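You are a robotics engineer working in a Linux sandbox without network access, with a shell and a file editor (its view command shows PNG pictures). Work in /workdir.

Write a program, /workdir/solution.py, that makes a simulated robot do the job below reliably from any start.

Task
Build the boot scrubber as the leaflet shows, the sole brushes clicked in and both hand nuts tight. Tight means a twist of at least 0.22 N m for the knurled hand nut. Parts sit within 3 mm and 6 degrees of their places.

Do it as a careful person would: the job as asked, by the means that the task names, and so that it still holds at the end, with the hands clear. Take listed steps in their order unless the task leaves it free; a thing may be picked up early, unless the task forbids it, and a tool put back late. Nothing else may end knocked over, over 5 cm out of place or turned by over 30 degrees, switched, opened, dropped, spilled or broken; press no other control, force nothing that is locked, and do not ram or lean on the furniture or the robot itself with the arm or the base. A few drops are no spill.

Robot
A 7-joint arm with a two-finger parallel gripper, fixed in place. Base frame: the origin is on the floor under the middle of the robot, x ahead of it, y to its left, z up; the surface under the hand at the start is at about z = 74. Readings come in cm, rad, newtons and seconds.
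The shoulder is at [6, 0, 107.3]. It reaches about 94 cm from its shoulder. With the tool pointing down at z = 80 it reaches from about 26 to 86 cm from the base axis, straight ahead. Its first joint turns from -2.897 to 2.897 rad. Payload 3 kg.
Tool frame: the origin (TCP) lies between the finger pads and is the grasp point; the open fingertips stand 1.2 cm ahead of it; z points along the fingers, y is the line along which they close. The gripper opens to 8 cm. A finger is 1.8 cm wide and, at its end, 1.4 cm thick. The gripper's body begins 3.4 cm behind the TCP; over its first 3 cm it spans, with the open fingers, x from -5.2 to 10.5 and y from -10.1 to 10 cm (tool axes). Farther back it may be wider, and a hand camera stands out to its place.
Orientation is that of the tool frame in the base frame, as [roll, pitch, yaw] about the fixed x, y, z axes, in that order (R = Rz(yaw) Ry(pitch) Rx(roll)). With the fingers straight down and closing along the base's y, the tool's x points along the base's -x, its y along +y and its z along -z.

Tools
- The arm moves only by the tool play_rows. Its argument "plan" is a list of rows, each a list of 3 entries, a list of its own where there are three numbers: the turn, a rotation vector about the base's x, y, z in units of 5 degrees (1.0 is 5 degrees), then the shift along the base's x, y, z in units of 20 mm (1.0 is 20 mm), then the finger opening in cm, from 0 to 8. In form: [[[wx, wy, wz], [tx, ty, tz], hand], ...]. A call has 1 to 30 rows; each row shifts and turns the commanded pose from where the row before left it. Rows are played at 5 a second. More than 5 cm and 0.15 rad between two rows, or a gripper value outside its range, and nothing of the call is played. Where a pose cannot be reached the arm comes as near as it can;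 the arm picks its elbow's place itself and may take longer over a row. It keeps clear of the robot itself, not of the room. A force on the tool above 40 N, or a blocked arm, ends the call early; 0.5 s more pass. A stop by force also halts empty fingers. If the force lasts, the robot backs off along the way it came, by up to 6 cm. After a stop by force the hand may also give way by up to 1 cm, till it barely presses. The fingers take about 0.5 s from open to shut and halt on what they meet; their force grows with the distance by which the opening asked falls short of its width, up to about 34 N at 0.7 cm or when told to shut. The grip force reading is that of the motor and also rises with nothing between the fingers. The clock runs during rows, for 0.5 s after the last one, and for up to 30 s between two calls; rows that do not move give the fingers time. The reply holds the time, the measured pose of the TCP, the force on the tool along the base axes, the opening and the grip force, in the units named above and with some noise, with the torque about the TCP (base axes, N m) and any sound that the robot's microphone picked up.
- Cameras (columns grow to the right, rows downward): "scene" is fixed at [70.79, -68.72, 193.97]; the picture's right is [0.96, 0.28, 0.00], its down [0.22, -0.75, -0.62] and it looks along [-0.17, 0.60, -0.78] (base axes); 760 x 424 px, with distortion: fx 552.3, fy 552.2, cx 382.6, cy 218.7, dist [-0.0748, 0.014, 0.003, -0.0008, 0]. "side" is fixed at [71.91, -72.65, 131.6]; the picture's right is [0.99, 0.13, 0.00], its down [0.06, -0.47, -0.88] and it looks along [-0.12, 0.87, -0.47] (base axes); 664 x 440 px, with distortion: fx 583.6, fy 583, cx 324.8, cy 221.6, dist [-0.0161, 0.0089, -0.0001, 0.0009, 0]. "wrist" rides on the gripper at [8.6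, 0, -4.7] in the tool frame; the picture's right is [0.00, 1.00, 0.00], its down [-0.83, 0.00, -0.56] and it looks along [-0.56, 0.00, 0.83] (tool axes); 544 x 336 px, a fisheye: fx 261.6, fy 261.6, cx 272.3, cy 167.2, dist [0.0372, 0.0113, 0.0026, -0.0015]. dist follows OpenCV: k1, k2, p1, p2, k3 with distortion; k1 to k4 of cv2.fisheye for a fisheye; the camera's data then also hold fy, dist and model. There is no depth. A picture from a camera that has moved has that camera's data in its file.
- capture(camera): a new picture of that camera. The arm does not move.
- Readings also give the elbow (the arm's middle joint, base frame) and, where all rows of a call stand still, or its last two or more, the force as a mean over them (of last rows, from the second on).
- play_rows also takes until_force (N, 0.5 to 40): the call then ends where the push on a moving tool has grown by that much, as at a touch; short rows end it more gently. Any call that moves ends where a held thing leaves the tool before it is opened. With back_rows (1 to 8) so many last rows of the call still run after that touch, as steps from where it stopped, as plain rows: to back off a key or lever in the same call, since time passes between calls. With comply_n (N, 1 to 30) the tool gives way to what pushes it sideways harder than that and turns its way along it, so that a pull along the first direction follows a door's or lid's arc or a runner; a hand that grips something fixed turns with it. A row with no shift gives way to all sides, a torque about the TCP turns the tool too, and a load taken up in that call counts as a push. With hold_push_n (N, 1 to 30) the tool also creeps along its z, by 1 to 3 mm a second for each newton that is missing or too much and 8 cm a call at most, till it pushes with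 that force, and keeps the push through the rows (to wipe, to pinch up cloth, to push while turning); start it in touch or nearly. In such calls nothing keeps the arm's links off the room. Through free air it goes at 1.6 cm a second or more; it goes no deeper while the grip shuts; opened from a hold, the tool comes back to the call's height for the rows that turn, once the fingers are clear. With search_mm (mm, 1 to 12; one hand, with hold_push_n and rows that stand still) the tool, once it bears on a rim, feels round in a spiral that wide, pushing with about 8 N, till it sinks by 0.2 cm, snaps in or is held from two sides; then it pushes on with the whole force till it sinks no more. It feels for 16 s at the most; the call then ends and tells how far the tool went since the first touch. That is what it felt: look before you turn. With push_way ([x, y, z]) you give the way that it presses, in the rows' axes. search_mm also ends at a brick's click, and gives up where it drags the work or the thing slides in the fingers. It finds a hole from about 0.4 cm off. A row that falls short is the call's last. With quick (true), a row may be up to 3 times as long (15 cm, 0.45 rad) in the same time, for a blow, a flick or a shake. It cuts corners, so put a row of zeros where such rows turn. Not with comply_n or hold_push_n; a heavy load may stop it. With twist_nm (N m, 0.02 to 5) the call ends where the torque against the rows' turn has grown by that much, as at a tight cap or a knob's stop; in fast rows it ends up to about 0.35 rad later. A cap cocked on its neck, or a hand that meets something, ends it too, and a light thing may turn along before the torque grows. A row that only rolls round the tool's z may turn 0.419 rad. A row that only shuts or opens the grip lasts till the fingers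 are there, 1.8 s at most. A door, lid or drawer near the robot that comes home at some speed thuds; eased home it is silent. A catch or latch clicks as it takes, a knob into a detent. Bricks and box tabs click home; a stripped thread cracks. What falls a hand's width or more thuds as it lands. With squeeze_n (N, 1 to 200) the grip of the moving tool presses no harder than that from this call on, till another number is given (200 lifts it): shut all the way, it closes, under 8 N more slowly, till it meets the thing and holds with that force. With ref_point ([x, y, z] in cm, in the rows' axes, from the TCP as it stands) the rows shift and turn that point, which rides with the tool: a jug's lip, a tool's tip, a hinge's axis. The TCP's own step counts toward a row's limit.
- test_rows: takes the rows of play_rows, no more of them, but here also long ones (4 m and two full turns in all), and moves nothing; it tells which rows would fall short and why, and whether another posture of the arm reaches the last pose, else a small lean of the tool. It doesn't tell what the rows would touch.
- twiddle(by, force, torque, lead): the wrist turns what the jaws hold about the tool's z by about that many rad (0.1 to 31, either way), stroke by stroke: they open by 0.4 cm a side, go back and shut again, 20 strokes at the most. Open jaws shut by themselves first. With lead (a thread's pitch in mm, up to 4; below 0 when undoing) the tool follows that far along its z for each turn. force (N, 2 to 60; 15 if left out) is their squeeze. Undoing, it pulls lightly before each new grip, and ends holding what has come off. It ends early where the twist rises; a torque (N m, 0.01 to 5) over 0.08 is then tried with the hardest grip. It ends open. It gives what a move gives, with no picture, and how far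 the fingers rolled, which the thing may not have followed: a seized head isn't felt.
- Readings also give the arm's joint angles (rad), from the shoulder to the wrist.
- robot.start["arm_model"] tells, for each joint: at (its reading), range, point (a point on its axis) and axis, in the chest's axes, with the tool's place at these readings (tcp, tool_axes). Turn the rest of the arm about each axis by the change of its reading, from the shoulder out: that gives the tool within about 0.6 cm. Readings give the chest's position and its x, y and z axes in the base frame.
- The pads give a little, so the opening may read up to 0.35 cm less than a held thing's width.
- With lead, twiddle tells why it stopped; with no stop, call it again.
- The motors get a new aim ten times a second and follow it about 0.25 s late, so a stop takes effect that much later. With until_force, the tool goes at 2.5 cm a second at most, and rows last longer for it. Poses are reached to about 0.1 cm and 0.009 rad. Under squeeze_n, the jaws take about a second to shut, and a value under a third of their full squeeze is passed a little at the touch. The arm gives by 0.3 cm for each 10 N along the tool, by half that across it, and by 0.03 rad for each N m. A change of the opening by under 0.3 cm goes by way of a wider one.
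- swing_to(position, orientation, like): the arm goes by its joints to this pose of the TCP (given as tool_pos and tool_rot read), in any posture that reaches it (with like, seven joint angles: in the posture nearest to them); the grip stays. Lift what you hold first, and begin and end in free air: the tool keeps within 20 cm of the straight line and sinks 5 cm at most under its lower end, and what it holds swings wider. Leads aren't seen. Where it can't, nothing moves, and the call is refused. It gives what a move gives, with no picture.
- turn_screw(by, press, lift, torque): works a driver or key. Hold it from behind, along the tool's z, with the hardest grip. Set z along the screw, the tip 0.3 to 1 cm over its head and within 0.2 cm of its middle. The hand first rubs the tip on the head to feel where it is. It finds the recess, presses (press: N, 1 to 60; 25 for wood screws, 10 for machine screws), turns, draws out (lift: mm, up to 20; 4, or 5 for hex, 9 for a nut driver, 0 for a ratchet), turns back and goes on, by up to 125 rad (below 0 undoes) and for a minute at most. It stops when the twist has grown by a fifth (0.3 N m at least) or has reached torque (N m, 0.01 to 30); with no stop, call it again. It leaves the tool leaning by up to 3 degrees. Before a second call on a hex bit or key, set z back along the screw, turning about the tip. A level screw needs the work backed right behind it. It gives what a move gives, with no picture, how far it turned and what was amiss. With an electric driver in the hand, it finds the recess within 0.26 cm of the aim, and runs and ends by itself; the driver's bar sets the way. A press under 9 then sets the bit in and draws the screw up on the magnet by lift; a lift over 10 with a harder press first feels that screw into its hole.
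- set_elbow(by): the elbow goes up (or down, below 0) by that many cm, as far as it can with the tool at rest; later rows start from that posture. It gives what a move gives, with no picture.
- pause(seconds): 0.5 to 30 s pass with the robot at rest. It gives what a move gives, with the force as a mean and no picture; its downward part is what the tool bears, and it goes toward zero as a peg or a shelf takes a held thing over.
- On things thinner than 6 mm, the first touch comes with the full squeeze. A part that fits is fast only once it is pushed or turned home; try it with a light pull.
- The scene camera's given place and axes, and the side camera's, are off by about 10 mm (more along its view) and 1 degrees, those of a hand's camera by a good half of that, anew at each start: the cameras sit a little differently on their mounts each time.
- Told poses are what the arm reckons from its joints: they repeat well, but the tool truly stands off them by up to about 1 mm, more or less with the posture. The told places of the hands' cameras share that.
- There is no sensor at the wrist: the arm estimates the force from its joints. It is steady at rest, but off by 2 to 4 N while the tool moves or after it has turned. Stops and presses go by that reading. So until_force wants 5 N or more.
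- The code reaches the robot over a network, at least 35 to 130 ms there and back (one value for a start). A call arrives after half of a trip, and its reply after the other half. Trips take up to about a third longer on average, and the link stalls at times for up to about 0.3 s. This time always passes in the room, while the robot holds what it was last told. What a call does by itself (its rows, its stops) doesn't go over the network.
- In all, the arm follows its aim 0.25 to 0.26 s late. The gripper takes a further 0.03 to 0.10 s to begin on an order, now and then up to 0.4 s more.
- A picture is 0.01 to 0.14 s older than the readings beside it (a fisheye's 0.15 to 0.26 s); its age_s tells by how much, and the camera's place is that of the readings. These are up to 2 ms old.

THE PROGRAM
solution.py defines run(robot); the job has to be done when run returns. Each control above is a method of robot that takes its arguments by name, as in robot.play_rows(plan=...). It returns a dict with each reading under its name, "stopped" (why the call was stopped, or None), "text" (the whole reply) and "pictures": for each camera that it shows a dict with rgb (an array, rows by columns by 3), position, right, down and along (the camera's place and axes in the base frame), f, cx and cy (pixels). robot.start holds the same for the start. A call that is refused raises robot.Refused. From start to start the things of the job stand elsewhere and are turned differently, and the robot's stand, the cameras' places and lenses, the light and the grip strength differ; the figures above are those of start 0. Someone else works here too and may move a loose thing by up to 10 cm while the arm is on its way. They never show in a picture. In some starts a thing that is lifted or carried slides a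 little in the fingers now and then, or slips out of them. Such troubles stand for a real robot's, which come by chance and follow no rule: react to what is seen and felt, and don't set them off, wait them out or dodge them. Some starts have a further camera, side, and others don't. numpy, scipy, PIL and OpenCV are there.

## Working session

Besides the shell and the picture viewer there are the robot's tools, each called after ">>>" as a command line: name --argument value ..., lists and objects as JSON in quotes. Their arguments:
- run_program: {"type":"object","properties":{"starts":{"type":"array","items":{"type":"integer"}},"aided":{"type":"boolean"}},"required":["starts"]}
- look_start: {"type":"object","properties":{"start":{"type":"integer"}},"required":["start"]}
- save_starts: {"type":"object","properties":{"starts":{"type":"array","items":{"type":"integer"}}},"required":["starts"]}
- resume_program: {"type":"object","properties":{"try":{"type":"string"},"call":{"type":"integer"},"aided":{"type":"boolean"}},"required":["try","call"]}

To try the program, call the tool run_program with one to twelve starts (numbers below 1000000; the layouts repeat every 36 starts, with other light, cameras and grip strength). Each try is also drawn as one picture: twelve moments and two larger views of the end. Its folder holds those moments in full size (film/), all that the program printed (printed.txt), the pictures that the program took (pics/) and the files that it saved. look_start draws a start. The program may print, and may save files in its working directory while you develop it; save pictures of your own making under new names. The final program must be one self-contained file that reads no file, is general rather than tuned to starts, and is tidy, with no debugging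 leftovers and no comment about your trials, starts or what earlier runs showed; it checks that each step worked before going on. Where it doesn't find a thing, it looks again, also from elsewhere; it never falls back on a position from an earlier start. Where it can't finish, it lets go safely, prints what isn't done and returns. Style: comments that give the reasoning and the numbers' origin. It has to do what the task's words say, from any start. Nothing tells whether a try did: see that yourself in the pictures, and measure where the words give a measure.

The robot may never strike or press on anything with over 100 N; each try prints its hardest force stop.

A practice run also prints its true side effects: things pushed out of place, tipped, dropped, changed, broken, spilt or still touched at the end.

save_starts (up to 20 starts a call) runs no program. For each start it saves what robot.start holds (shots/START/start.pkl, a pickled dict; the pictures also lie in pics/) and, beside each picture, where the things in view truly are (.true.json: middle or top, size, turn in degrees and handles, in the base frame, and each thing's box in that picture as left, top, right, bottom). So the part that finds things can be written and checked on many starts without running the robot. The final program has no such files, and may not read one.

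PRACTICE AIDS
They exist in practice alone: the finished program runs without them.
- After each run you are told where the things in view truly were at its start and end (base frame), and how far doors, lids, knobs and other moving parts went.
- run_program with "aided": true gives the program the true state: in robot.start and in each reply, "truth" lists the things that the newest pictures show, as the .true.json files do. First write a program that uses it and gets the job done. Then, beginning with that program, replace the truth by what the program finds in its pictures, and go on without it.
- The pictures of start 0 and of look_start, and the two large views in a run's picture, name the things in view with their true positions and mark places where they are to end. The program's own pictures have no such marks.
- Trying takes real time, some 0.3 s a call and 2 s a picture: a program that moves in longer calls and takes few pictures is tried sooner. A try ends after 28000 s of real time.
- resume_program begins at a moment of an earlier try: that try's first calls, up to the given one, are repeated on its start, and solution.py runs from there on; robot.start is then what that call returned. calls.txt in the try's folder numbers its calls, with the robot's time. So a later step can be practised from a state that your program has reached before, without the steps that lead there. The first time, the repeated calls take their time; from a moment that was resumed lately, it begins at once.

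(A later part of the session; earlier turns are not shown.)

>>> run_program --starts '[92,93,94,98,100,101,102,103,104,106,107,119]'

```text
start 92: the program ran to its end; ended at 726 s after 446 calls; force stops 0; side effects: none; picture: runs/027_start92/film.png
truly, at the start (base frame, cm): spacer sleeve middle [84.8, 26.2, 75.0], turned -115.0 degrees; bristle ring middle [17.6, 36.7, 75.5], turned -146.0 degrees; bristle ring middle [31.9, 60.3, 75.8], turned 52.0 degrees; bristle ring middle [10.4, 45.1, 75.6], turned 44.0 degrees; spacer sleeve middle [72.9, 27.9, 75.4], turned 172.0 degrees; bristle ring middle [32.1, 46.7, 75.8], turned 116.0 degrees; bristle ring middle [42.8, 68.2, 75.2], turned 35.0 degrees; bristle ring middle [15.0, 57.1, 75.6], turned 176.0 degrees; mud bar middle [57.3, 3.5, 76.8], turned -45.0 degrees; sole brush middle [76.0, 21.7, 76.5], turned 50.0 degrees; sole brush middle [70.9, 10.5, 76.5], turned 28.0 degrees; sole brush middle [51.8, 0.1, 75.9], turned -45.0 degrees; sole brush middle [65.0, 4.2, 76.5], turned -45.0 degrees; knurled hand nut middle [63.1, 23.1, 75.6], turned 101.0 degrees; knurled hand nut middle [74.6, 4.3, 75.6], turned 51.0 degrees; boot scrubber plate middle [47.0, 31.5, 80.3], turned -45.0 degrees
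truly, at the end (base frame, cm): spacer sleeve middle [55.0, 27.0, 76.4], turned -100.0 degrees; bristle ring middle [55.1, 27.1, 78.6], turned 133.0 degrees; bristle ring middle [42.7, 39.5, 81.0], turned 9.0 degrees; bristle ring middle [55.1, 27.1, 83.3], turned -50.0 degrees; spacer sleeve middle [42.6, 39.6, 76.4], turned 180.0 degrees; bristle ring middle [42.6, 39.5, 78.6], turned 66.0 degrees; bristle ring middle [55.1, 27.0, 81.0], turned -10.0 degrees; bristle ring middle [42.7, 39.5, 83.3], turned 119.0 degrees; mud bar middle [39.0, 23.4, 77.6], turned -45.0 degrees; sole brush middle [50.9, 35.3, 77.3], turned 135.0 degrees; sole brush middle [54.9, 39.4, 77.3], turned 135.0 degrees; sole brush middle [46.9, 31.3, 77.3], turned -45.0 degrees; sole brush middle [42.8, 27.3, 77.3], turned -45.0 degrees; knurled hand nut middle [55.1, 27.1, 85.6], turned 55.0 degrees; knurled hand nut middle [42.6, 39.5, 85.6], turned 52.0 degrees; boot scrubber plate middle [47.1, 31.5, 80.3], turned -45.0 degrees
Trouble with a sole brush: it is not where it was seen.
The boot scrubber is built.

start 93: the program ran to its end; ended at 690 s after 425 calls; force stops 0; side effects: none; picture: runs/027_start93/film.png
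truly, at the start (base frame, cm): spacer sleeve middle [56.7, -3.3, 75.6], turned 135.0 degrees; bristle ring middle [26.8, 42.4, 75.8], turned -21.0 degrees; bristle ring middle [47.2, 37.6, 75.8], turned 12.0 degrees; bristle ring middle [19.5, 36.6, 75.8], turned 55.0 degrees; spacer sleeve middle [79.6, 11.7, 75.6], turned -100.0 degrees; bristle ring middle [34.6, 36.3, 75.8], turned 41.0 degrees; bristle ring middle [36.6, 51.9, 75.8], turned 173.0 degrees; bristle ring middle [30.8, 23.1, 75.8], turned -9.0 degrees; mud bar middle [64.3, -10.6, 76.8], turned -45.0 degrees; sole brush middle [90.7, 7.7, 76.2], turned 70.0 degrees; sole brush middle [80.8, -1.2, 76.5], turned -45.0 degrees; sole brush middle [71.9, -4.5, 76.5], turned 10.0 degrees; sole brush middle [81.9, -12.9, 76.2], turned 39.0 degrees; knurled hand nut middle [75.4, 15.8, 75.6], turned -125.0 degrees; knurled hand nut middle [71.7, 27.5, 75.0], turned 0.0 degrees; polishing cloth middle [26.6, 66.1, 75.8], its own corners [[19.3, 64.3, 74.3], [28.3, 62.2, 74.3], [39.6, 63.9, 74.3], [20.1, 68.2, 76.8]], 36% lying open
truly, at the end (base frame, cm): spacer sleeve middle [62.1, 12.9, 76.4], turned 160.0 degrees; bristle ring middle [49.7, 25.3, 78.6], turned -60.0 degrees; bristle ring middle [62.2, 12.9, 81.0], turned -18.0 degrees; bristle ring middle [62.1, 12.8, 83.3], turned -5.0 degrees; spacer sleeve middle [49.7, 25.3, 76.4], turned -86.0 degrees; bristle ring middle [62.1, 12.9, 78.6], turned -8.0 degrees; bristle ring middle [49.6, 25.3, 81.0], turned 139.0 degrees; bristle ring middle [49.7, 25.3, 83.3], turned -26.0 degrees; mud bar middle [46.0, 9.2, 77.6], turned -45.0 degrees; sole brush middle [49.9, 13.1, 77.3], turned 135.0 degrees; sole brush middle [58.0, 21.1, 77.3],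 turned -45.0 degrees; sole brush middle [62.0, 25.2, 77.3], turned 135.0 degrees; sole brush middle [53.9, 17.1, 77.3], turned 135.0 degrees; knurled hand nut middle [49.7, 25.3, 85.6], turned -153.0 degrees; knurled hand nut middle [62.1, 12.9, 85.6], turned -61.0 degrees; boot scrubber plate middle [54.1, 17.3, 80.3], turned -45.0 degrees
Trouble with a sole brush: it could not be gripped as its place needs.
The boot scrubber is built.

start 94: the program ran to its end; ended at 646 s after 394 calls; force stops 0; side effects: none; picture: runs/027_start94/film.png
truly, at the start (base frame, cm): spacer sleeve middle [43.0, 10.1, 75.0], turned -93.0 degrees; bristle ring middle [25.7, 40.1, 75.8], turned 43.0 degrees; bristle ring middle [41.2, 52.9, 75.8], turned -42.0 degrees; bristle ring middle [12.3, 42.5, 75.6], turned 47.0 degrees; spacer sleeve middle [75.0, 9.9, 75.6], turned 62.0 degrees; bristle ring middle [11.2, 54.8, 75.5], turned 15.0 degrees; bristle ring middle [24.7, 50.5, 75.8], turned -41.0 degrees; bristle ring middle [27.0, 66.9, 75.8], turned -130.0 degrees; mud bar middle [57.3, 3.5, 76.8], turned -45.0 degrees; sole brush middle [71.7, 32.7, 75.9], turned -35.0 degrees; sole brush middle [77.4, 3.7, 75.9], turned 51.0 degrees; sole brush middle [86.9, 12.0, 75.9], turned 40.0 degrees; sole brush middle [67.3, 9.1, 76.5], turned -131.0 degrees; knurled hand nut middle [58.8, 18.8, 75.6], turned -72.0 degrees; knurled hand nut middle [63.1, 40.9, 75.0], turned 3.0 degrees; boot scrubber plate middle [47.0, 31.5, 80.3], turned -45.0 degrees
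truly, at the end (base frame, cm): spacer sleeve middle [55.0, 27.0, 76.4], turned -84.0 degrees; bristle ring middle [55.0, 27.0, 78.6], turned 1.0 degrees; bristle ring middle [55.0, 27.0, 81.0], turned -80.0 degrees; bristle ring middle [42.6, 39.5, 83.3], turned 6.0 degrees; spacer sleeve middle [42.7, 39.5, 76.4], turned 100.0 degrees; bristle ring middle [42.6, 39.5, 78.6], turned -37.0 degrees; bristle ring middle [42.6, 39.4, 81.0], turned -81.0 degrees; bristle ring middle [55.1, 26.9, 83.3], turned 163.0 degrees; mud bar middle [38.9, 23.3, 77.6], turned -45.0 degrees; sole brush middle [54.9, 39.3, 77.3], turned -45.0 degrees; sole brush middle [50.9, 35.3, 77.3], turned 135.0 degrees; sole brush middle [42.8, 27.2, 77.3], turned 135.0 degrees; sole brush middle [46.8, 31.2, 77.3], turned -45.0 degrees; knurled hand nut middle [42.6, 39.4, 85.6], turned -85.0 degrees; knurled hand nut middle [55.0, 27.0, 85.6], turned -52.0 degrees; boot scrubber plate middle [47.1, 31.5, 80.3], turned -45.0 degrees
The boot scrubber is built.

start 98: the program ran to its end; ended at 715 s after 425 calls; force stops 0; side effects: none; picture: runs/027_start98/film.png
truly, at the start (base frame, cm): spacer sleeve middle [77.8, 26.1, 75.0], turned 12.0 degrees; bristle ring middle [26.7, 57.8, 75.8], turned -21.0 degrees; bristle ring middle [50.5, 52.1, 75.5], turned 30.0 degrees; bristle ring middle [24.5, 42.5, 75.8], turned 72.0 degrees; spacer sleeve middle [66.2, 4.9, 75.6], turned 52.0 degrees; bristle ring middle [38.9, 61.4, 75.7], turned -170.0 degrees; bristle ring middle [11.5, 56.0, 75.2], turned 86.0 degrees; bristle ring middle [28.1, 31.9, 75.8], turned 37.0 degrees; mud bar middle [60.8, 0.0, 76.8], turned -45.0 degrees; sole brush middle [83.8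, 20.8, 76.2], turned 2.0 degrees; sole brush middle [77.3, 9.4, 76.5], turned -45.0 degrees; sole brush middle [72.9, 5.0, 76.5], turned -45.0 degrees; sole brush middle [57.3, -4.7, 75.9], turned 128.0 degrees; knurled hand nut middle [89.7, 10.5, 75.4], turned -38.0 degrees; knurled hand nut middle [56.6, 11.1, 75.6], turned 114.0 degrees; boot scrubber plate middle [50.6, 27.9, 80.3], turned -45.0 degrees
truly, at the end (base frame, cm): spacer sleeve middle [46.1, 35.9, 76.4], turned 30.0 degrees; bristle ring middle [46.1, 36.0, 78.6], turned -64.0 degrees; bristle ring middle [58.5, 23.4, 81.0], turned 0.0 degrees; bristle ring middle [58.6, 23.5, 83.3], turned 23.0 degrees; spacer sleeve middle [58.5, 23.5, 76.4], turned 66.0 degrees; bristle ring middle [58.6, 23.4, 78.6], turned 139.0 degrees; bristle ring middle [46.1, 36.0, 81.0], turned 23.0 degrees; bristle ring middle [46.1, 36.0, 83.3], turned 23.0 degrees; mud bar middle [42.5, 19.8, 77.6], turned -45.0 degrees; sole brush middle [58.4, 35.8, 77.3], turned -45.0 degrees; sole brush middle [50.3, 27.7, 77.3], turned -45.0 degrees; sole brush middle [46.3, 23.7, 77.3], turned -45.0 degrees; sole brush middle [54.4, 31.7, 77.3], turned 135.0 degrees; knurled hand nut middle [58.5, 23.5, 85.6], turned -108.0 degrees; knurled hand nut middle [46.1, 35.9, 85.6], turned 102.0 degrees; boot scrubber plate middle [50.6, 27.9, 80.3], turned -45.0 degrees
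The boot scrubber is built.

start 100: the program ran to its end; ended at 783 s after 473 calls; force stops 0; side effects: none; picture: runs/027_start100/film.png
truly, at the start (base frame, cm): spacer sleeve middle [35.2, 16.9, 75.0], turned -40.0 degrees; bristle ring middle [11.7, 64.5, 75.8], turned -54.0 degrees; bristle ring middle [12.8, 42.8, 75.6], turned 43.0 degrees; bristle ring middle [0.5, 75.0, 75.2], turned -52.0 degrees; spacer sleeve middle [76.4, 25.1, 75.0], turned -47.0 degrees; bristle ring middle [7.4, 52.1, 75.8], turned 128.0 degrees; bristle ring middle [22.9, 80.7, 75.5], turned -94.0 degrees; bristle ring middle [-1.8, 55.4, 75.5], turned -61.0 degrees; mud bar middle [46.7, 14.1, 76.8], turned -45.0 degrees; sole brush middle [77.5, 37.2, 75.9], turned -58.0 degrees; sole brush middle [59.7, 23.5, 76.5], turned -93.0 degrees; sole brush middle [52.1, 14.1, 76.5], turned 137.0 degrees; sole brush middle [48.8, 5.8, 76.2], turned 129.0 degrees; knurled hand nut middle [59.3, 41.8, 75.4], turned -43.0 degrees; knurled hand nut middle [47.4, 31.2, 75.6], turned -131.0 degrees; boot scrubber plate middle [36.4, 42.1, 80.3], turned -45.0 degrees
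truly, at the end (base frame, cm): spacer sleeve middle [44.3, 37.5, 76.4], turned -41.0 degrees; bristle ring middle [32.0, 50.1, 78.6], turned -90.0 degrees; bristle ring middle [32.0, 50.1, 81.0], turned 0.0 degrees; bristle ring middle [44.3, 37.6, 83.3], turned -126.0 degrees; spacer sleeve middle [31.9, 50.0, 76.4], turned -1.0 degrees; bristle ring middle [44.3, 37.5, 78.6], turned 69.0 degrees; bristle ring middle [44.4, 37.5, 81.0], turned -123.0 degrees; bristle ring middle [31.9, 50.1, 83.3], turned -119.0 degrees; mud bar middle [28.2, 33.9, 77.6], turned -45.0 degrees; sole brush middle [36.2, 41.8, 77.3], turned -45.0 degrees; sole brush middle [44.3, 49.8, 77.3], turned -45.0 degrees; sole brush middle [32.1, 37.8, 77.3], turned 135.0 degrees; sole brush middle [40.2, 45.8, 77.3], turned -45.0 degrees; knurled hand nut middle [31.9, 50.0, 85.6], turned -64.0 degrees; knurled hand nut middle [44.4, 37.5, 85.6], turned -169.0 degrees; boot scrubber plate middle [36.4, 42.0, 80.3], turned -45.0 degrees
Trouble with a sole brush: it could not be gripped as its place needs.
Trouble with a sole brush: it could not be gripped as its place needs.
Trouble with a spacer sleeve: it is not where it was seen.
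The boot scrubber is built.

start 101: the program ran to its end; ended at 728 s after 469 calls; force stops 0; side effects: none; picture: runs/027_start101/film.png
truly, at the start (base frame, cm): spacer sleeve middle [84.8, 23.8, 75.0], turned 157.0 degrees; bristle ring middle [16.1, 54.8, 75.8], turned 144.0 degrees; bristle ring middle [44.9, 64.2, 75.2], turned -40.0 degrees; bristle ring middle [7.4, 44.1, 75.8], turned -73.0 degrees; spacer sleeve middle [67.7, -5.7, 75.0], turned 121.0 degrees; bristle ring middle [27.2, 44.2, 75.8], turned -45.0 degrees; bristle ring middle [26.0, 59.8, 75.8], turned 27.0 degrees; bristle ring middle [16.1, 34.7, 75.8], turned 146.0 degrees; mud bar middle [53.7, 0.0, 76.8], turned -45.0 degrees; sole brush middle [64.4, -1.1, 76.5], turned -121.0 degrees; sole brush middle [70.2, 9.4, 76.5], turned -45.0 degrees; sole brush middle [41.0, 4.4, 75.9], turned 141.0 degrees; sole brush middle [59.5, 4.5, 76.5], turned 35.0 degrees; knurled hand nut middle [73.3, 22.4, 75.0], turned 110.0 degrees; knurled hand nut middle [49.0, 10.8, 75.6], turned -22.0 degrees; polishing cloth middle [16.0, 76.7, 75.8], its own corners [[8.7, 74.9, 74.3], [17.7, 72.8, 74.3], [29.0, 74.5, 74.3], [9.5, 78.8, 76.8]], 36% lying open
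truly, at the end (base frame, cm): spacer sleeve middle [51.5, 23.5, 76.4], turned -165.0 degrees; bristle ring middle [39.1, 36.0, 78.6], turned 108.0 degrees; bristle ring middle [51.5, 23.5, 81.0], turned -71.0 degrees; bristle ring middle [51.5, 23.5, 83.3], turned -123.0 degrees; spacer sleeve middle [39.1, 36.0, 76.4], turned -175.0 degrees; bristle ring middle [51.5, 23.5, 78.6], turned -57.0 degrees; bristle ring middle [39.1, 36.0, 81.0], turned 0.0 degrees; bristle ring middle [39.1, 35.9, 83.3], turned 125.0 degrees; mud bar middle [35.3, 19.9, 77.6], turned -45.0 degrees; sole brush middle [39.3, 23.7, 77.3], turned -45.0 degrees; sole brush middle [47.3, 31.8, 77.3], turned -45.0 degrees; sole brush middle [51.4, 35.8, 77.3], turned 135.0 degrees; sole brush middle [43.3, 27.7, 77.3], turned 135.0 degrees; knurled hand nut middle [39.1, 35.9, 85.6], turned 97.0 degrees; knurled hand nut middle [51.5, 23.5, 85.6], turned -47.0 degrees; boot scrubber plate middle [43.5, 27.9, 80.3], turned -45.0 degrees
Trouble with a red ring: it is not where it was seen.
The boot scrubber is built.

start 102: the program ran to its end; ended at 689 s after 394 calls; force stops 0; side effects: none; picture: runs/027_start102/film.png
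truly, at the start (base frame, cm): spacer sleeve middle [51.9, 9.2, 75.0], turned -52.0 degrees; bristle ring middle [53.6, 66.4, 75.2], turned 130.0 degrees; bristle ring middle [46.0, 53.0, 75.8], turned -45.0 degrees; bristle ring middle [17.1, 55.0, 75.2], turned 83.0 degrees; spacer sleeve middle [69.5, 42.5, 75.0], turned 72.0 degrees; bristle ring middle [33.5, 65.9, 75.8], turned -51.0 degrees; bristle ring middle [32.1, 43.0, 75.8], turned -131.0 degrees; bristle ring middle [27.6, 49.4, 75.8], turned -34.0 degrees; mud bar middle [64.3, 3.5, 76.8], turned -45.0 degrees; sole brush middle [86.2, 21.0, 76.5], turned -18.0 degrees; sole brush middle [80.8, 12.9, 76.5], turned -45.0 degrees; sole brush middle [76.4, 8.6, 76.5], turned -45.0 degrees; sole brush middle [72.1, 4.2, 76.5], turned -45.0 degrees; knurled hand nut middle [72.1, -5.5, 75.6], turned -87.0 degrees; knurled hand nut middle [61.0, 13.5, 75.6], turned 57.0 degrees; boot scrubber plate middle [54.1, 31.5, 80.3], turned -45.0 degrees
truly, at the end (base frame, cm): spacer sleeve middle [49.7, 39.4, 76.4], turned -26.0 degrees; bristle ring middle [62.2, 27.0, 78.6], turned 88.0 degrees; bristle ring middle [49.7, 39.4, 81.0], turned -77.0 degrees; bristle ring middle [49.7, 39.4, 83.3], turned 24.0 degrees; spacer sleeve middle [62.1, 27.0, 76.4], turned 55.0 degrees; bristle ring middle [49.7, 39.5, 78.6], turned -91.0 degrees; bristle ring middle [62.1, 27.0, 81.0], turned 167.0 degrees; bristle ring middle [62.1, 27.0, 83.3], turned -90.0 degrees; mud bar middle [46.1, 23.3, 77.6], turned -45.0 degrees; sole brush middle [49.9, 27.2, 77.3], turned -45.0 degrees; sole brush middle [58.0, 35.3, 77.3], turned -45.0 degrees; sole brush middle [62.0, 39.3, 77.3], turned -45.0 degrees; sole brush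 middle [53.9, 31.2, 77.3], turned -45.0 degrees; knurled hand nut middle [49.7, 39.4, 85.6], turned -85.0 degrees; knurled hand nut middle [62.1, 27.0, 85.6], turned 22.0 degrees; boot scrubber plate middle [54.2, 31.5, 80.3], turned -45.0 degrees
The boot scrubber is built.

start 103: the program ran to its end; ended at 696 s after 428 calls; force stops 0; side effects: none; picture: runs/027_start103/film.png
truly, at the start (base frame, cm): spacer sleeve middle [46.6, -39.3, 75.6], turned 28.0 degrees; bristle ring middle [50.4, 16.3, 75.8], turned 107.0 degrees; bristle ring middle [67.5, 6.5, 75.6], turned 88.0 degrees; bristle ring middle [36.9, 0.8, 75.8], turned -164.0 degrees; spacer sleeve middle [33.3, -45.9, 75.0], turned -124.0 degrees; bristle ring middle [35.7, 19.7, 75.6], turned -32.0 degrees; bristle ring middle [65.9, 14.7, 75.7], turned -27.0 degrees; bristle ring middle [50.0, 1.0, 75.8], turned 8.0 degrees; mud bar middle [38.0, -48.0, 76.8], turned -90.0 degrees; sole brush middle [62.2, -49.9, 76.5], turned 95.0 degrees; sole brush middle [69.9, -33.7, 75.9], turned 92.0 degrees; sole brush middle [53.7, -52.4, 76.5], turned 109.0 degrees; sole brush middle [42.6, -60.9, 76.4], turned 139.0 degrees; knurled hand nut middle [69.0, -21.3, 75.0], turned 55.0 degrees; knurled hand nut middle [33.1, -40.3, 75.0], turned 117.0 degrees; boot scrubber plate middle [50.5, -21.0, 80.3], turned -90.0 degrees
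truly, at the end (base frame, cm): spacer sleeve middle [53.0, -12.2, 76.4], turned 65.0 degrees; bristle ring middle [53.0, -12.2, 78.6], turned 58.0 degrees; bristle ring middle [53.0, -12.2, 81.0], turned 66.0 degrees; bristle ring middle [53.1, -12.2, 83.3], turned 178.0 degrees; spacer sleeve middle [53.0, -29.8, 76.4], turned -92.0 degrees; bristle ring middle [53.0, -29.8, 78.6], turned -122.0 degrees; bristle ring middle [53.0, -29.8, 81.0], turned -73.0 degrees; bristle ring middle [53.0, -29.8, 83.3], turned -39.0 degrees; mud bar middle [39.1, -20.9, 77.6], turned -90.0 degrees; sole brush middle [56.0, -21.0, 77.3], turned 90.0 degrees; sole brush middle [44.6, -21.0, 77.3], turned 90.0 degrees; sole brush middle [61.7, -21.0, 77.3], turned 90.0 degrees; sole brush middle [50.3, -21.0, 77.3], turned -90.0 degrees; knurled hand nut middle [53.1, -29.8, 85.6], turned -7.0 degrees; knurled hand nut middle [53.1, -12.2, 85.6], turned 119.0 degrees; boot scrubber plate middle [50.6, -21.0, 80.3], turned -90.0 degrees
Trouble with a sole brush: it could not be gripped as its place needs.
The boot scrubber is built.

start 104: the program ran to its end; ended at 720 s after 434 calls; force stops 0; side effects: none; picture: runs/027_start104/film.png
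truly, at the start (base frame, cm): spacer sleeve middle [66.0, 38.8, 75.0], turned -145.0 degrees; bristle ring middle [26.7, 66.7, 75.8], turned 98.0 degrees; bristle ring middle [13.8, 69.9, 75.2], turned 18.0 degrees; bristle ring middle [20.0, 36.2, 75.7], turned -124.0 degrees; spacer sleeve middle [45.7, 6.3, 75.0], turned 4.0 degrees; bristle ring middle [15.0, 45.5, 75.8], turned 117.0 degrees; bristle ring middle [37.9, 56.0, 75.8], turned -116.0 degrees; bristle ring middle [5.5, 60.0, 75.2], turned -157.0 degrees; mud bar middle [53.7, 7.1, 76.8], turned -45.0 degrees; sole brush middle [71.8, 18.4, 76.5], turned -29.0 degrees; sole brush middle [82.1, 33.2, 75.9], turned -174.0 degrees; sole brush middle [65.8, 12.1, 76.5], turned -45.0 degrees; sole brush middle [61.4, 7.7, 76.5], turned -45.0 degrees; knurled hand nut middle [61.2, 29.8, 75.6], turned -143.0 degrees; knurled hand nut middle [53.0, 17.7, 75.6], turned -45.0 degrees; boot scrubber plate middle [43.5, 35.0, 80.3], turned -45.0 degrees
truly, at the end (base frame, cm): spacer sleeve middle [39.1, 43.0, 76.4], turned -114.0 degrees; bristle ring middle [51.5, 30.5, 78.6], turned 54.0 degrees; bristle ring middle [39.1, 43.0, 81.0], turned -24.0 degrees; bristle ring middle [51.5, 30.6, 83.3], turned 171.0 degrees; spacer sleeve middle [51.5, 30.5, 76.4], turned 39.0 degrees; bristle ring middle [39.1, 43.0, 78.6], turned 98.0 degrees; bristle ring middle [51.5, 30.5, 81.0], turned -138.0 degrees; bristle ring middle [39.1, 42.9, 83.3], turned 167.0 degrees; mud bar middle [35.3, 26.9, 77.6], turned -45.0 degrees; sole brush middle [51.4, 42.8, 77.3], turned -45.0 degrees; sole brush middle [39.3, 30.7, 77.3], turned 135.0 degrees; sole brush middle [47.3, 38.8, 77.3], turned -45.0 degrees;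 sole brush middle [43.3, 34.8, 77.3], turned -45.0 degrees; knurled hand nut middle [39.1, 43.0, 85.6], turned -163.0 degrees; knurled hand nut middle [51.5, 30.5, 85.6], turned -67.0 degrees; boot scrubber plate middle [43.5, 35.0, 80.3], turned -45.0 degrees
Trouble with a sole brush: it could not be gripped as its place needs.
The boot scrubber is built.

start 106: the program ran to its end; ended at 699 s after 426 calls; force stops 0; side effects: none; picture: runs/027_start106/film.png
truly, at the start (base frame, cm): spacer sleeve middle [62.7, 42.0, 75.0], turned -74.0 degrees; bristle ring middle [2.6, 79.8, 75.6], turned -139.0 degrees; bristle ring middle [-11.7, 70.2, 75.2], turned 98.0 degrees; bristle ring middle [3.3, 56.6, 75.8], turned 14.0 degrees; spacer sleeve middle [48.8, 16.5, 75.6], turned -108.0 degrees; bristle ring middle [20.9, 74.4, 75.8], turned -40.0 degrees; bristle ring middle [8.3, 73.8, 75.8], turned 127.0 degrees; bristle ring middle [14.0, 83.2, 75.8], turned -66.0 degrees; mud bar middle [39.6, 21.2, 76.8], turned -45.0 degrees; sole brush middle [71.1, 48.8, 75.9], turned 45.0 degrees; sole brush middle [57.6, 25.7, 76.5], turned 142.0 degrees; sole brush middle [69.3, 30.7, 76.2], turned 31.0 degrees; sole brush middle [41.7, 11.5, 75.9], turned 135.0 degrees; knurled hand nut middle [40.0, 26.8, 75.6], turned 92.0 degrees; knurled hand nut middle [31.5, 21.6, 75.0], turned 116.0 degrees; boot scrubber plate middle [29.3, 49.1, 80.3], turned -45.0 degrees
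truly, at the end (base frame, cm): spacer sleeve middle [24.9, 57.2, 76.4], turned -44.0 degrees; bristle ring middle [37.3, 44.7, 78.6], turned 179.0 degrees; bristle ring middle [37.4, 44.7, 81.0], turned 38.0 degrees; bristle ring middle [24.9, 57.1, 83.3], turned -35.0 degrees; spacer sleeve middle [37.3, 44.7, 76.4], turned -79.0 degrees; bristle ring middle [24.9, 57.1, 78.6], turned -53.0 degrees; bristle ring middle [24.9, 57.2, 81.0], turned 86.0 degrees; bristle ring middle [37.4, 44.7, 83.3], turned -97.0 degrees; mud bar middle [21.2, 41.0, 77.6], turned -45.0 degrees; sole brush middle [25.1, 44.9, 77.3], turned -45.0 degrees; sole brush middle [33.2, 53.0, 77.3], turned -45.0 degrees; sole brush middle [37.2, 57.0, 77.3], turned 135.0 degrees; sole brush middle [29.2, 48.9, 77.3], turned 135.0 degrees; knurled hand nut middle [24.9, 57.2, 85.6], turned 65.0 degrees; knurled hand nut middle [37.4, 44.7, 85.6], turned 99.0 degrees; boot scrubber plate middle [29.4, 49.2, 80.3], turned -45.0 degrees
Trouble with a sole brush: it slipped out of the fingers.
The boot scrubber is built.

start 107: the program ran to its end; ended at 716 s after 435 calls; force stops 0; side effects: none; picture: runs/027_start107/film.png
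truly, at the start (base frame, cm): spacer sleeve middle [68.9, 25.3, 75.6], turned 134.0 degrees; bristle ring middle [15.7, 77.0, 75.8], turned 136.0 degrees; bristle ring middle [33.0, 63.4, 75.8], turned -126.0 degrees; bristle ring middle [1.1, 57.1, 75.8], turned -109.0 degrees; spacer sleeve middle [74.5, 24.9, 75.4], turned 131.0 degrees; bristle ring middle [32.6, 79.2, 75.2], turned 131.0 degrees; bristle ring middle [8.8, 70.7, 75.7], turned 116.0 degrees; bristle ring middle [23.3, 57.4, 75.8], turned 142.0 degrees; mud bar middle [46.7, 14.1, 76.8], turned -45.0 degrees; sole brush middle [80.2, 37.7, 75.9], turned 155.0 degrees; sole brush middle [63.1, 23.5, 76.5], turned -45.0 degrees; sole brush middle [44.9, 22.3, 76.5], turned -35.0 degrees; sole brush middle [57.9, 12.5, 76.5], turned -42.0 degrees; knurled hand nut middle [44.1, 8.7, 75.0], turned 42.0 degrees; knurled hand nut middle [30.0, 23.3, 75.0], turned 13.0 degrees
truly, at the end (base frame, cm): spacer sleeve middle [32.0, 50.0, 76.4], turned 160.0 degrees; bristle ring middle [32.0, 50.1, 78.6], turned 94.0 degrees; bristle ring middle [32.0, 50.1, 81.0], turned -161.0 degrees; bristle ring middle [32.0, 50.1, 83.3], turned -158.0 degrees; spacer sleeve middle [44.4, 37.6, 76.4], turned 164.0 degrees; bristle ring middle [44.5, 37.6, 78.6], turned 110.0 degrees; bristle ring middle [44.4, 37.6, 81.0], turned 56.0 degrees; bristle ring middle [44.5, 37.6, 83.3], turned 98.0 degrees; mud bar middle [28.3, 33.9, 77.6], turned -45.0 degrees; sole brush middle [32.2, 37.8, 77.3], turned 135.0 degrees; sole brush middle [44.3, 49.9, 77.3], turned -45.0 degrees; sole brush middle [36.2, 41.9, 77.3], turned -45.0 degrees; sole brush middle [40.2, 45.9, 77.3], turned -45.0 degrees; knurled hand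 nut middle [44.4, 37.6, 85.6], turned 17.0 degrees; knurled hand nut middle [32.0, 50.1, 85.6], turned -21.0 degrees; boot scrubber plate middle [36.4, 42.1, 80.3], turned -45.0 degrees
Trouble with a sole brush: it could not be gripped as its place needs.
The boot scrubber is built.

start 119: the program ran to its end; ended at 682 s after 404 calls; force stops 0; side effects: none; picture: runs/027_start119/film.png
truly, at the start (base frame, cm): spacer sleeve middle [38.1, -42.0, 75.6], turned 178.0 degrees; bristle ring middle [27.8, 10.8, 75.5], turned 16.0 degrees; bristle ring middle [55.2, 8.8, 75.8], turned -102.0 degrees; bristle ring middle [44.6, 10.1, 75.8], turned -159.0 degrees; spacer sleeve middle [58.3, -41.7, 75.6], turned 179.0 degrees; bristle ring middle [31.6, 32.1, 75.2], turned 2.0 degrees; bristle ring middle [57.2, 22.2, 75.8], turned 57.0 degrees; bristle ring middle [27.9, 19.8, 75.5], turned 94.0 degrees; mud bar middle [33.0, -38.0, 76.8], turned -90.0 degrees; sole brush middle [60.8, -52.4, 75.9], turned 0.0 degrees; sole brush middle [47.3, -37.5, 76.5], turned 169.0 degrees; sole brush middle [67.6, -33.8, 75.9], turned 72.0 degrees; sole brush middle [48.0, -46.3, 76.5], turned 170.0 degrees; knurled hand nut middle [63.1, -8.6, 75.0], turned 17.0 degrees; knurled hand nut middle [49.7, -28.3, 75.6], turned -58.0 degrees; boot scrubber plate middle [45.5, -11.0, 80.3], turned -90.0 degrees
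truly, at the end (base frame, cm): spacer sleeve middle [48.1, -19.8, 76.4], turned -153.0 degrees; bristle ring middle [48.1, -19.9, 78.6], turned -48.0 degrees; bristle ring middle [48.1, -19.8, 81.0], turned -154.0 degrees; bristle ring middle [48.0, -2.2, 83.3], turned 164.0 degrees; spacer sleeve middle [48.1, -2.2, 76.4], turned -142.0 degrees; bristle ring middle [48.1, -2.2, 78.6], turned -79.0 degrees; bristle ring middle [48.1, -2.2, 81.0], turned 5.0 degrees; bristle ring middle [48.0, -19.8, 83.3], turned 15.0 degrees; mud bar middle [34.1, -11.0, 77.6], turned -90.0 degrees; sole brush middle [45.3, -11.0, 77.3], turned 90.0 degrees; sole brush middle [56.7, -11.0, 77.3], turned -90.0 degrees; sole brush middle [51.0, -11.0, 77.3], turned 90.0 degrees; sole brush middle [39.6, -11.0, 77.3], turned -90.0 degrees; knurled hand nut middle [48.1, -19.8, 85.6], turned -35.0 degrees; knurled hand nut middle [48.1, -2.2, 85.6], turned -66.0 degrees; boot scrubber plate middle [45.6, -11.0, 80.3], turned -90.0 degrees
Trouble with a red ring: it is not where it was seen.
The boot scrubber is built.
```

```bash
cd /workdir && md5sum solution.py dev/final_v1.py && wc -l solution.py && ls -d runs/027_* && ls runs/027_start106
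```

```text
449c6def8d0605c9fa38dce4bf10d7f7  solution.py
449c6def8d0605c9fa38dce4bf10d7f7  dev/final_v1.py
1837 solution.py
runs/027_start100
runs/027_start101
runs/027_start102
runs/027_start103
runs/027_start104
runs/027_start106
runs/027_start107
runs/027_start119
runs/027_start92
runs/027_start93
runs/027_start94
runs/027_start98
calls.txt
film
film.png
pics
printed.txt
solution.py
```

```bash
cd /workdir && for d in runs/027_*; do echo "== $d"; cat $d/printed.txt; done
```

```text
== runs/027_start100
Trouble with a sole brush: it could not be gripped as its place needs.
Trouble with a sole brush: it could not be gripped as its place needs.
Trouble with a spacer sleeve: it is not where it was seen.
The boot scrubber is built.
== runs/027_start101
Trouble with a red ring: it is not where it was seen.
The boot scrubber is built.
== runs/027_start102
The boot scrubber is built.
== runs/027_start103
Trouble with a sole brush: it could not be gripped as its place needs.
The boot scrubber is built.
== runs/027_start104
Trouble with a sole brush: it could not be gripped as its place needs.
The boot scrubber is built.
== runs/027_start106
Trouble with a sole brush: it slipped out of the fingers.
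The boot scrubber is built.
== runs/027_start107
Trouble with a sole brush: it could not be gripped as its place needs.
The boot scrubber is built.
== runs/027_start119
Trouble with a red ring: it is not where it was seen.
The boot scrubber is built.
== runs/027_start92
Trouble with a sole brush: it is not where it was seen.
The boot scrubber is built.
== runs/027_start93
Trouble with a sole brush: it could not be gripped as its place needs.
The boot scrubber is built.
== runs/027_start94
The boot scrubber is built.
== runs/027_start98
The boot scrubber is built.
```

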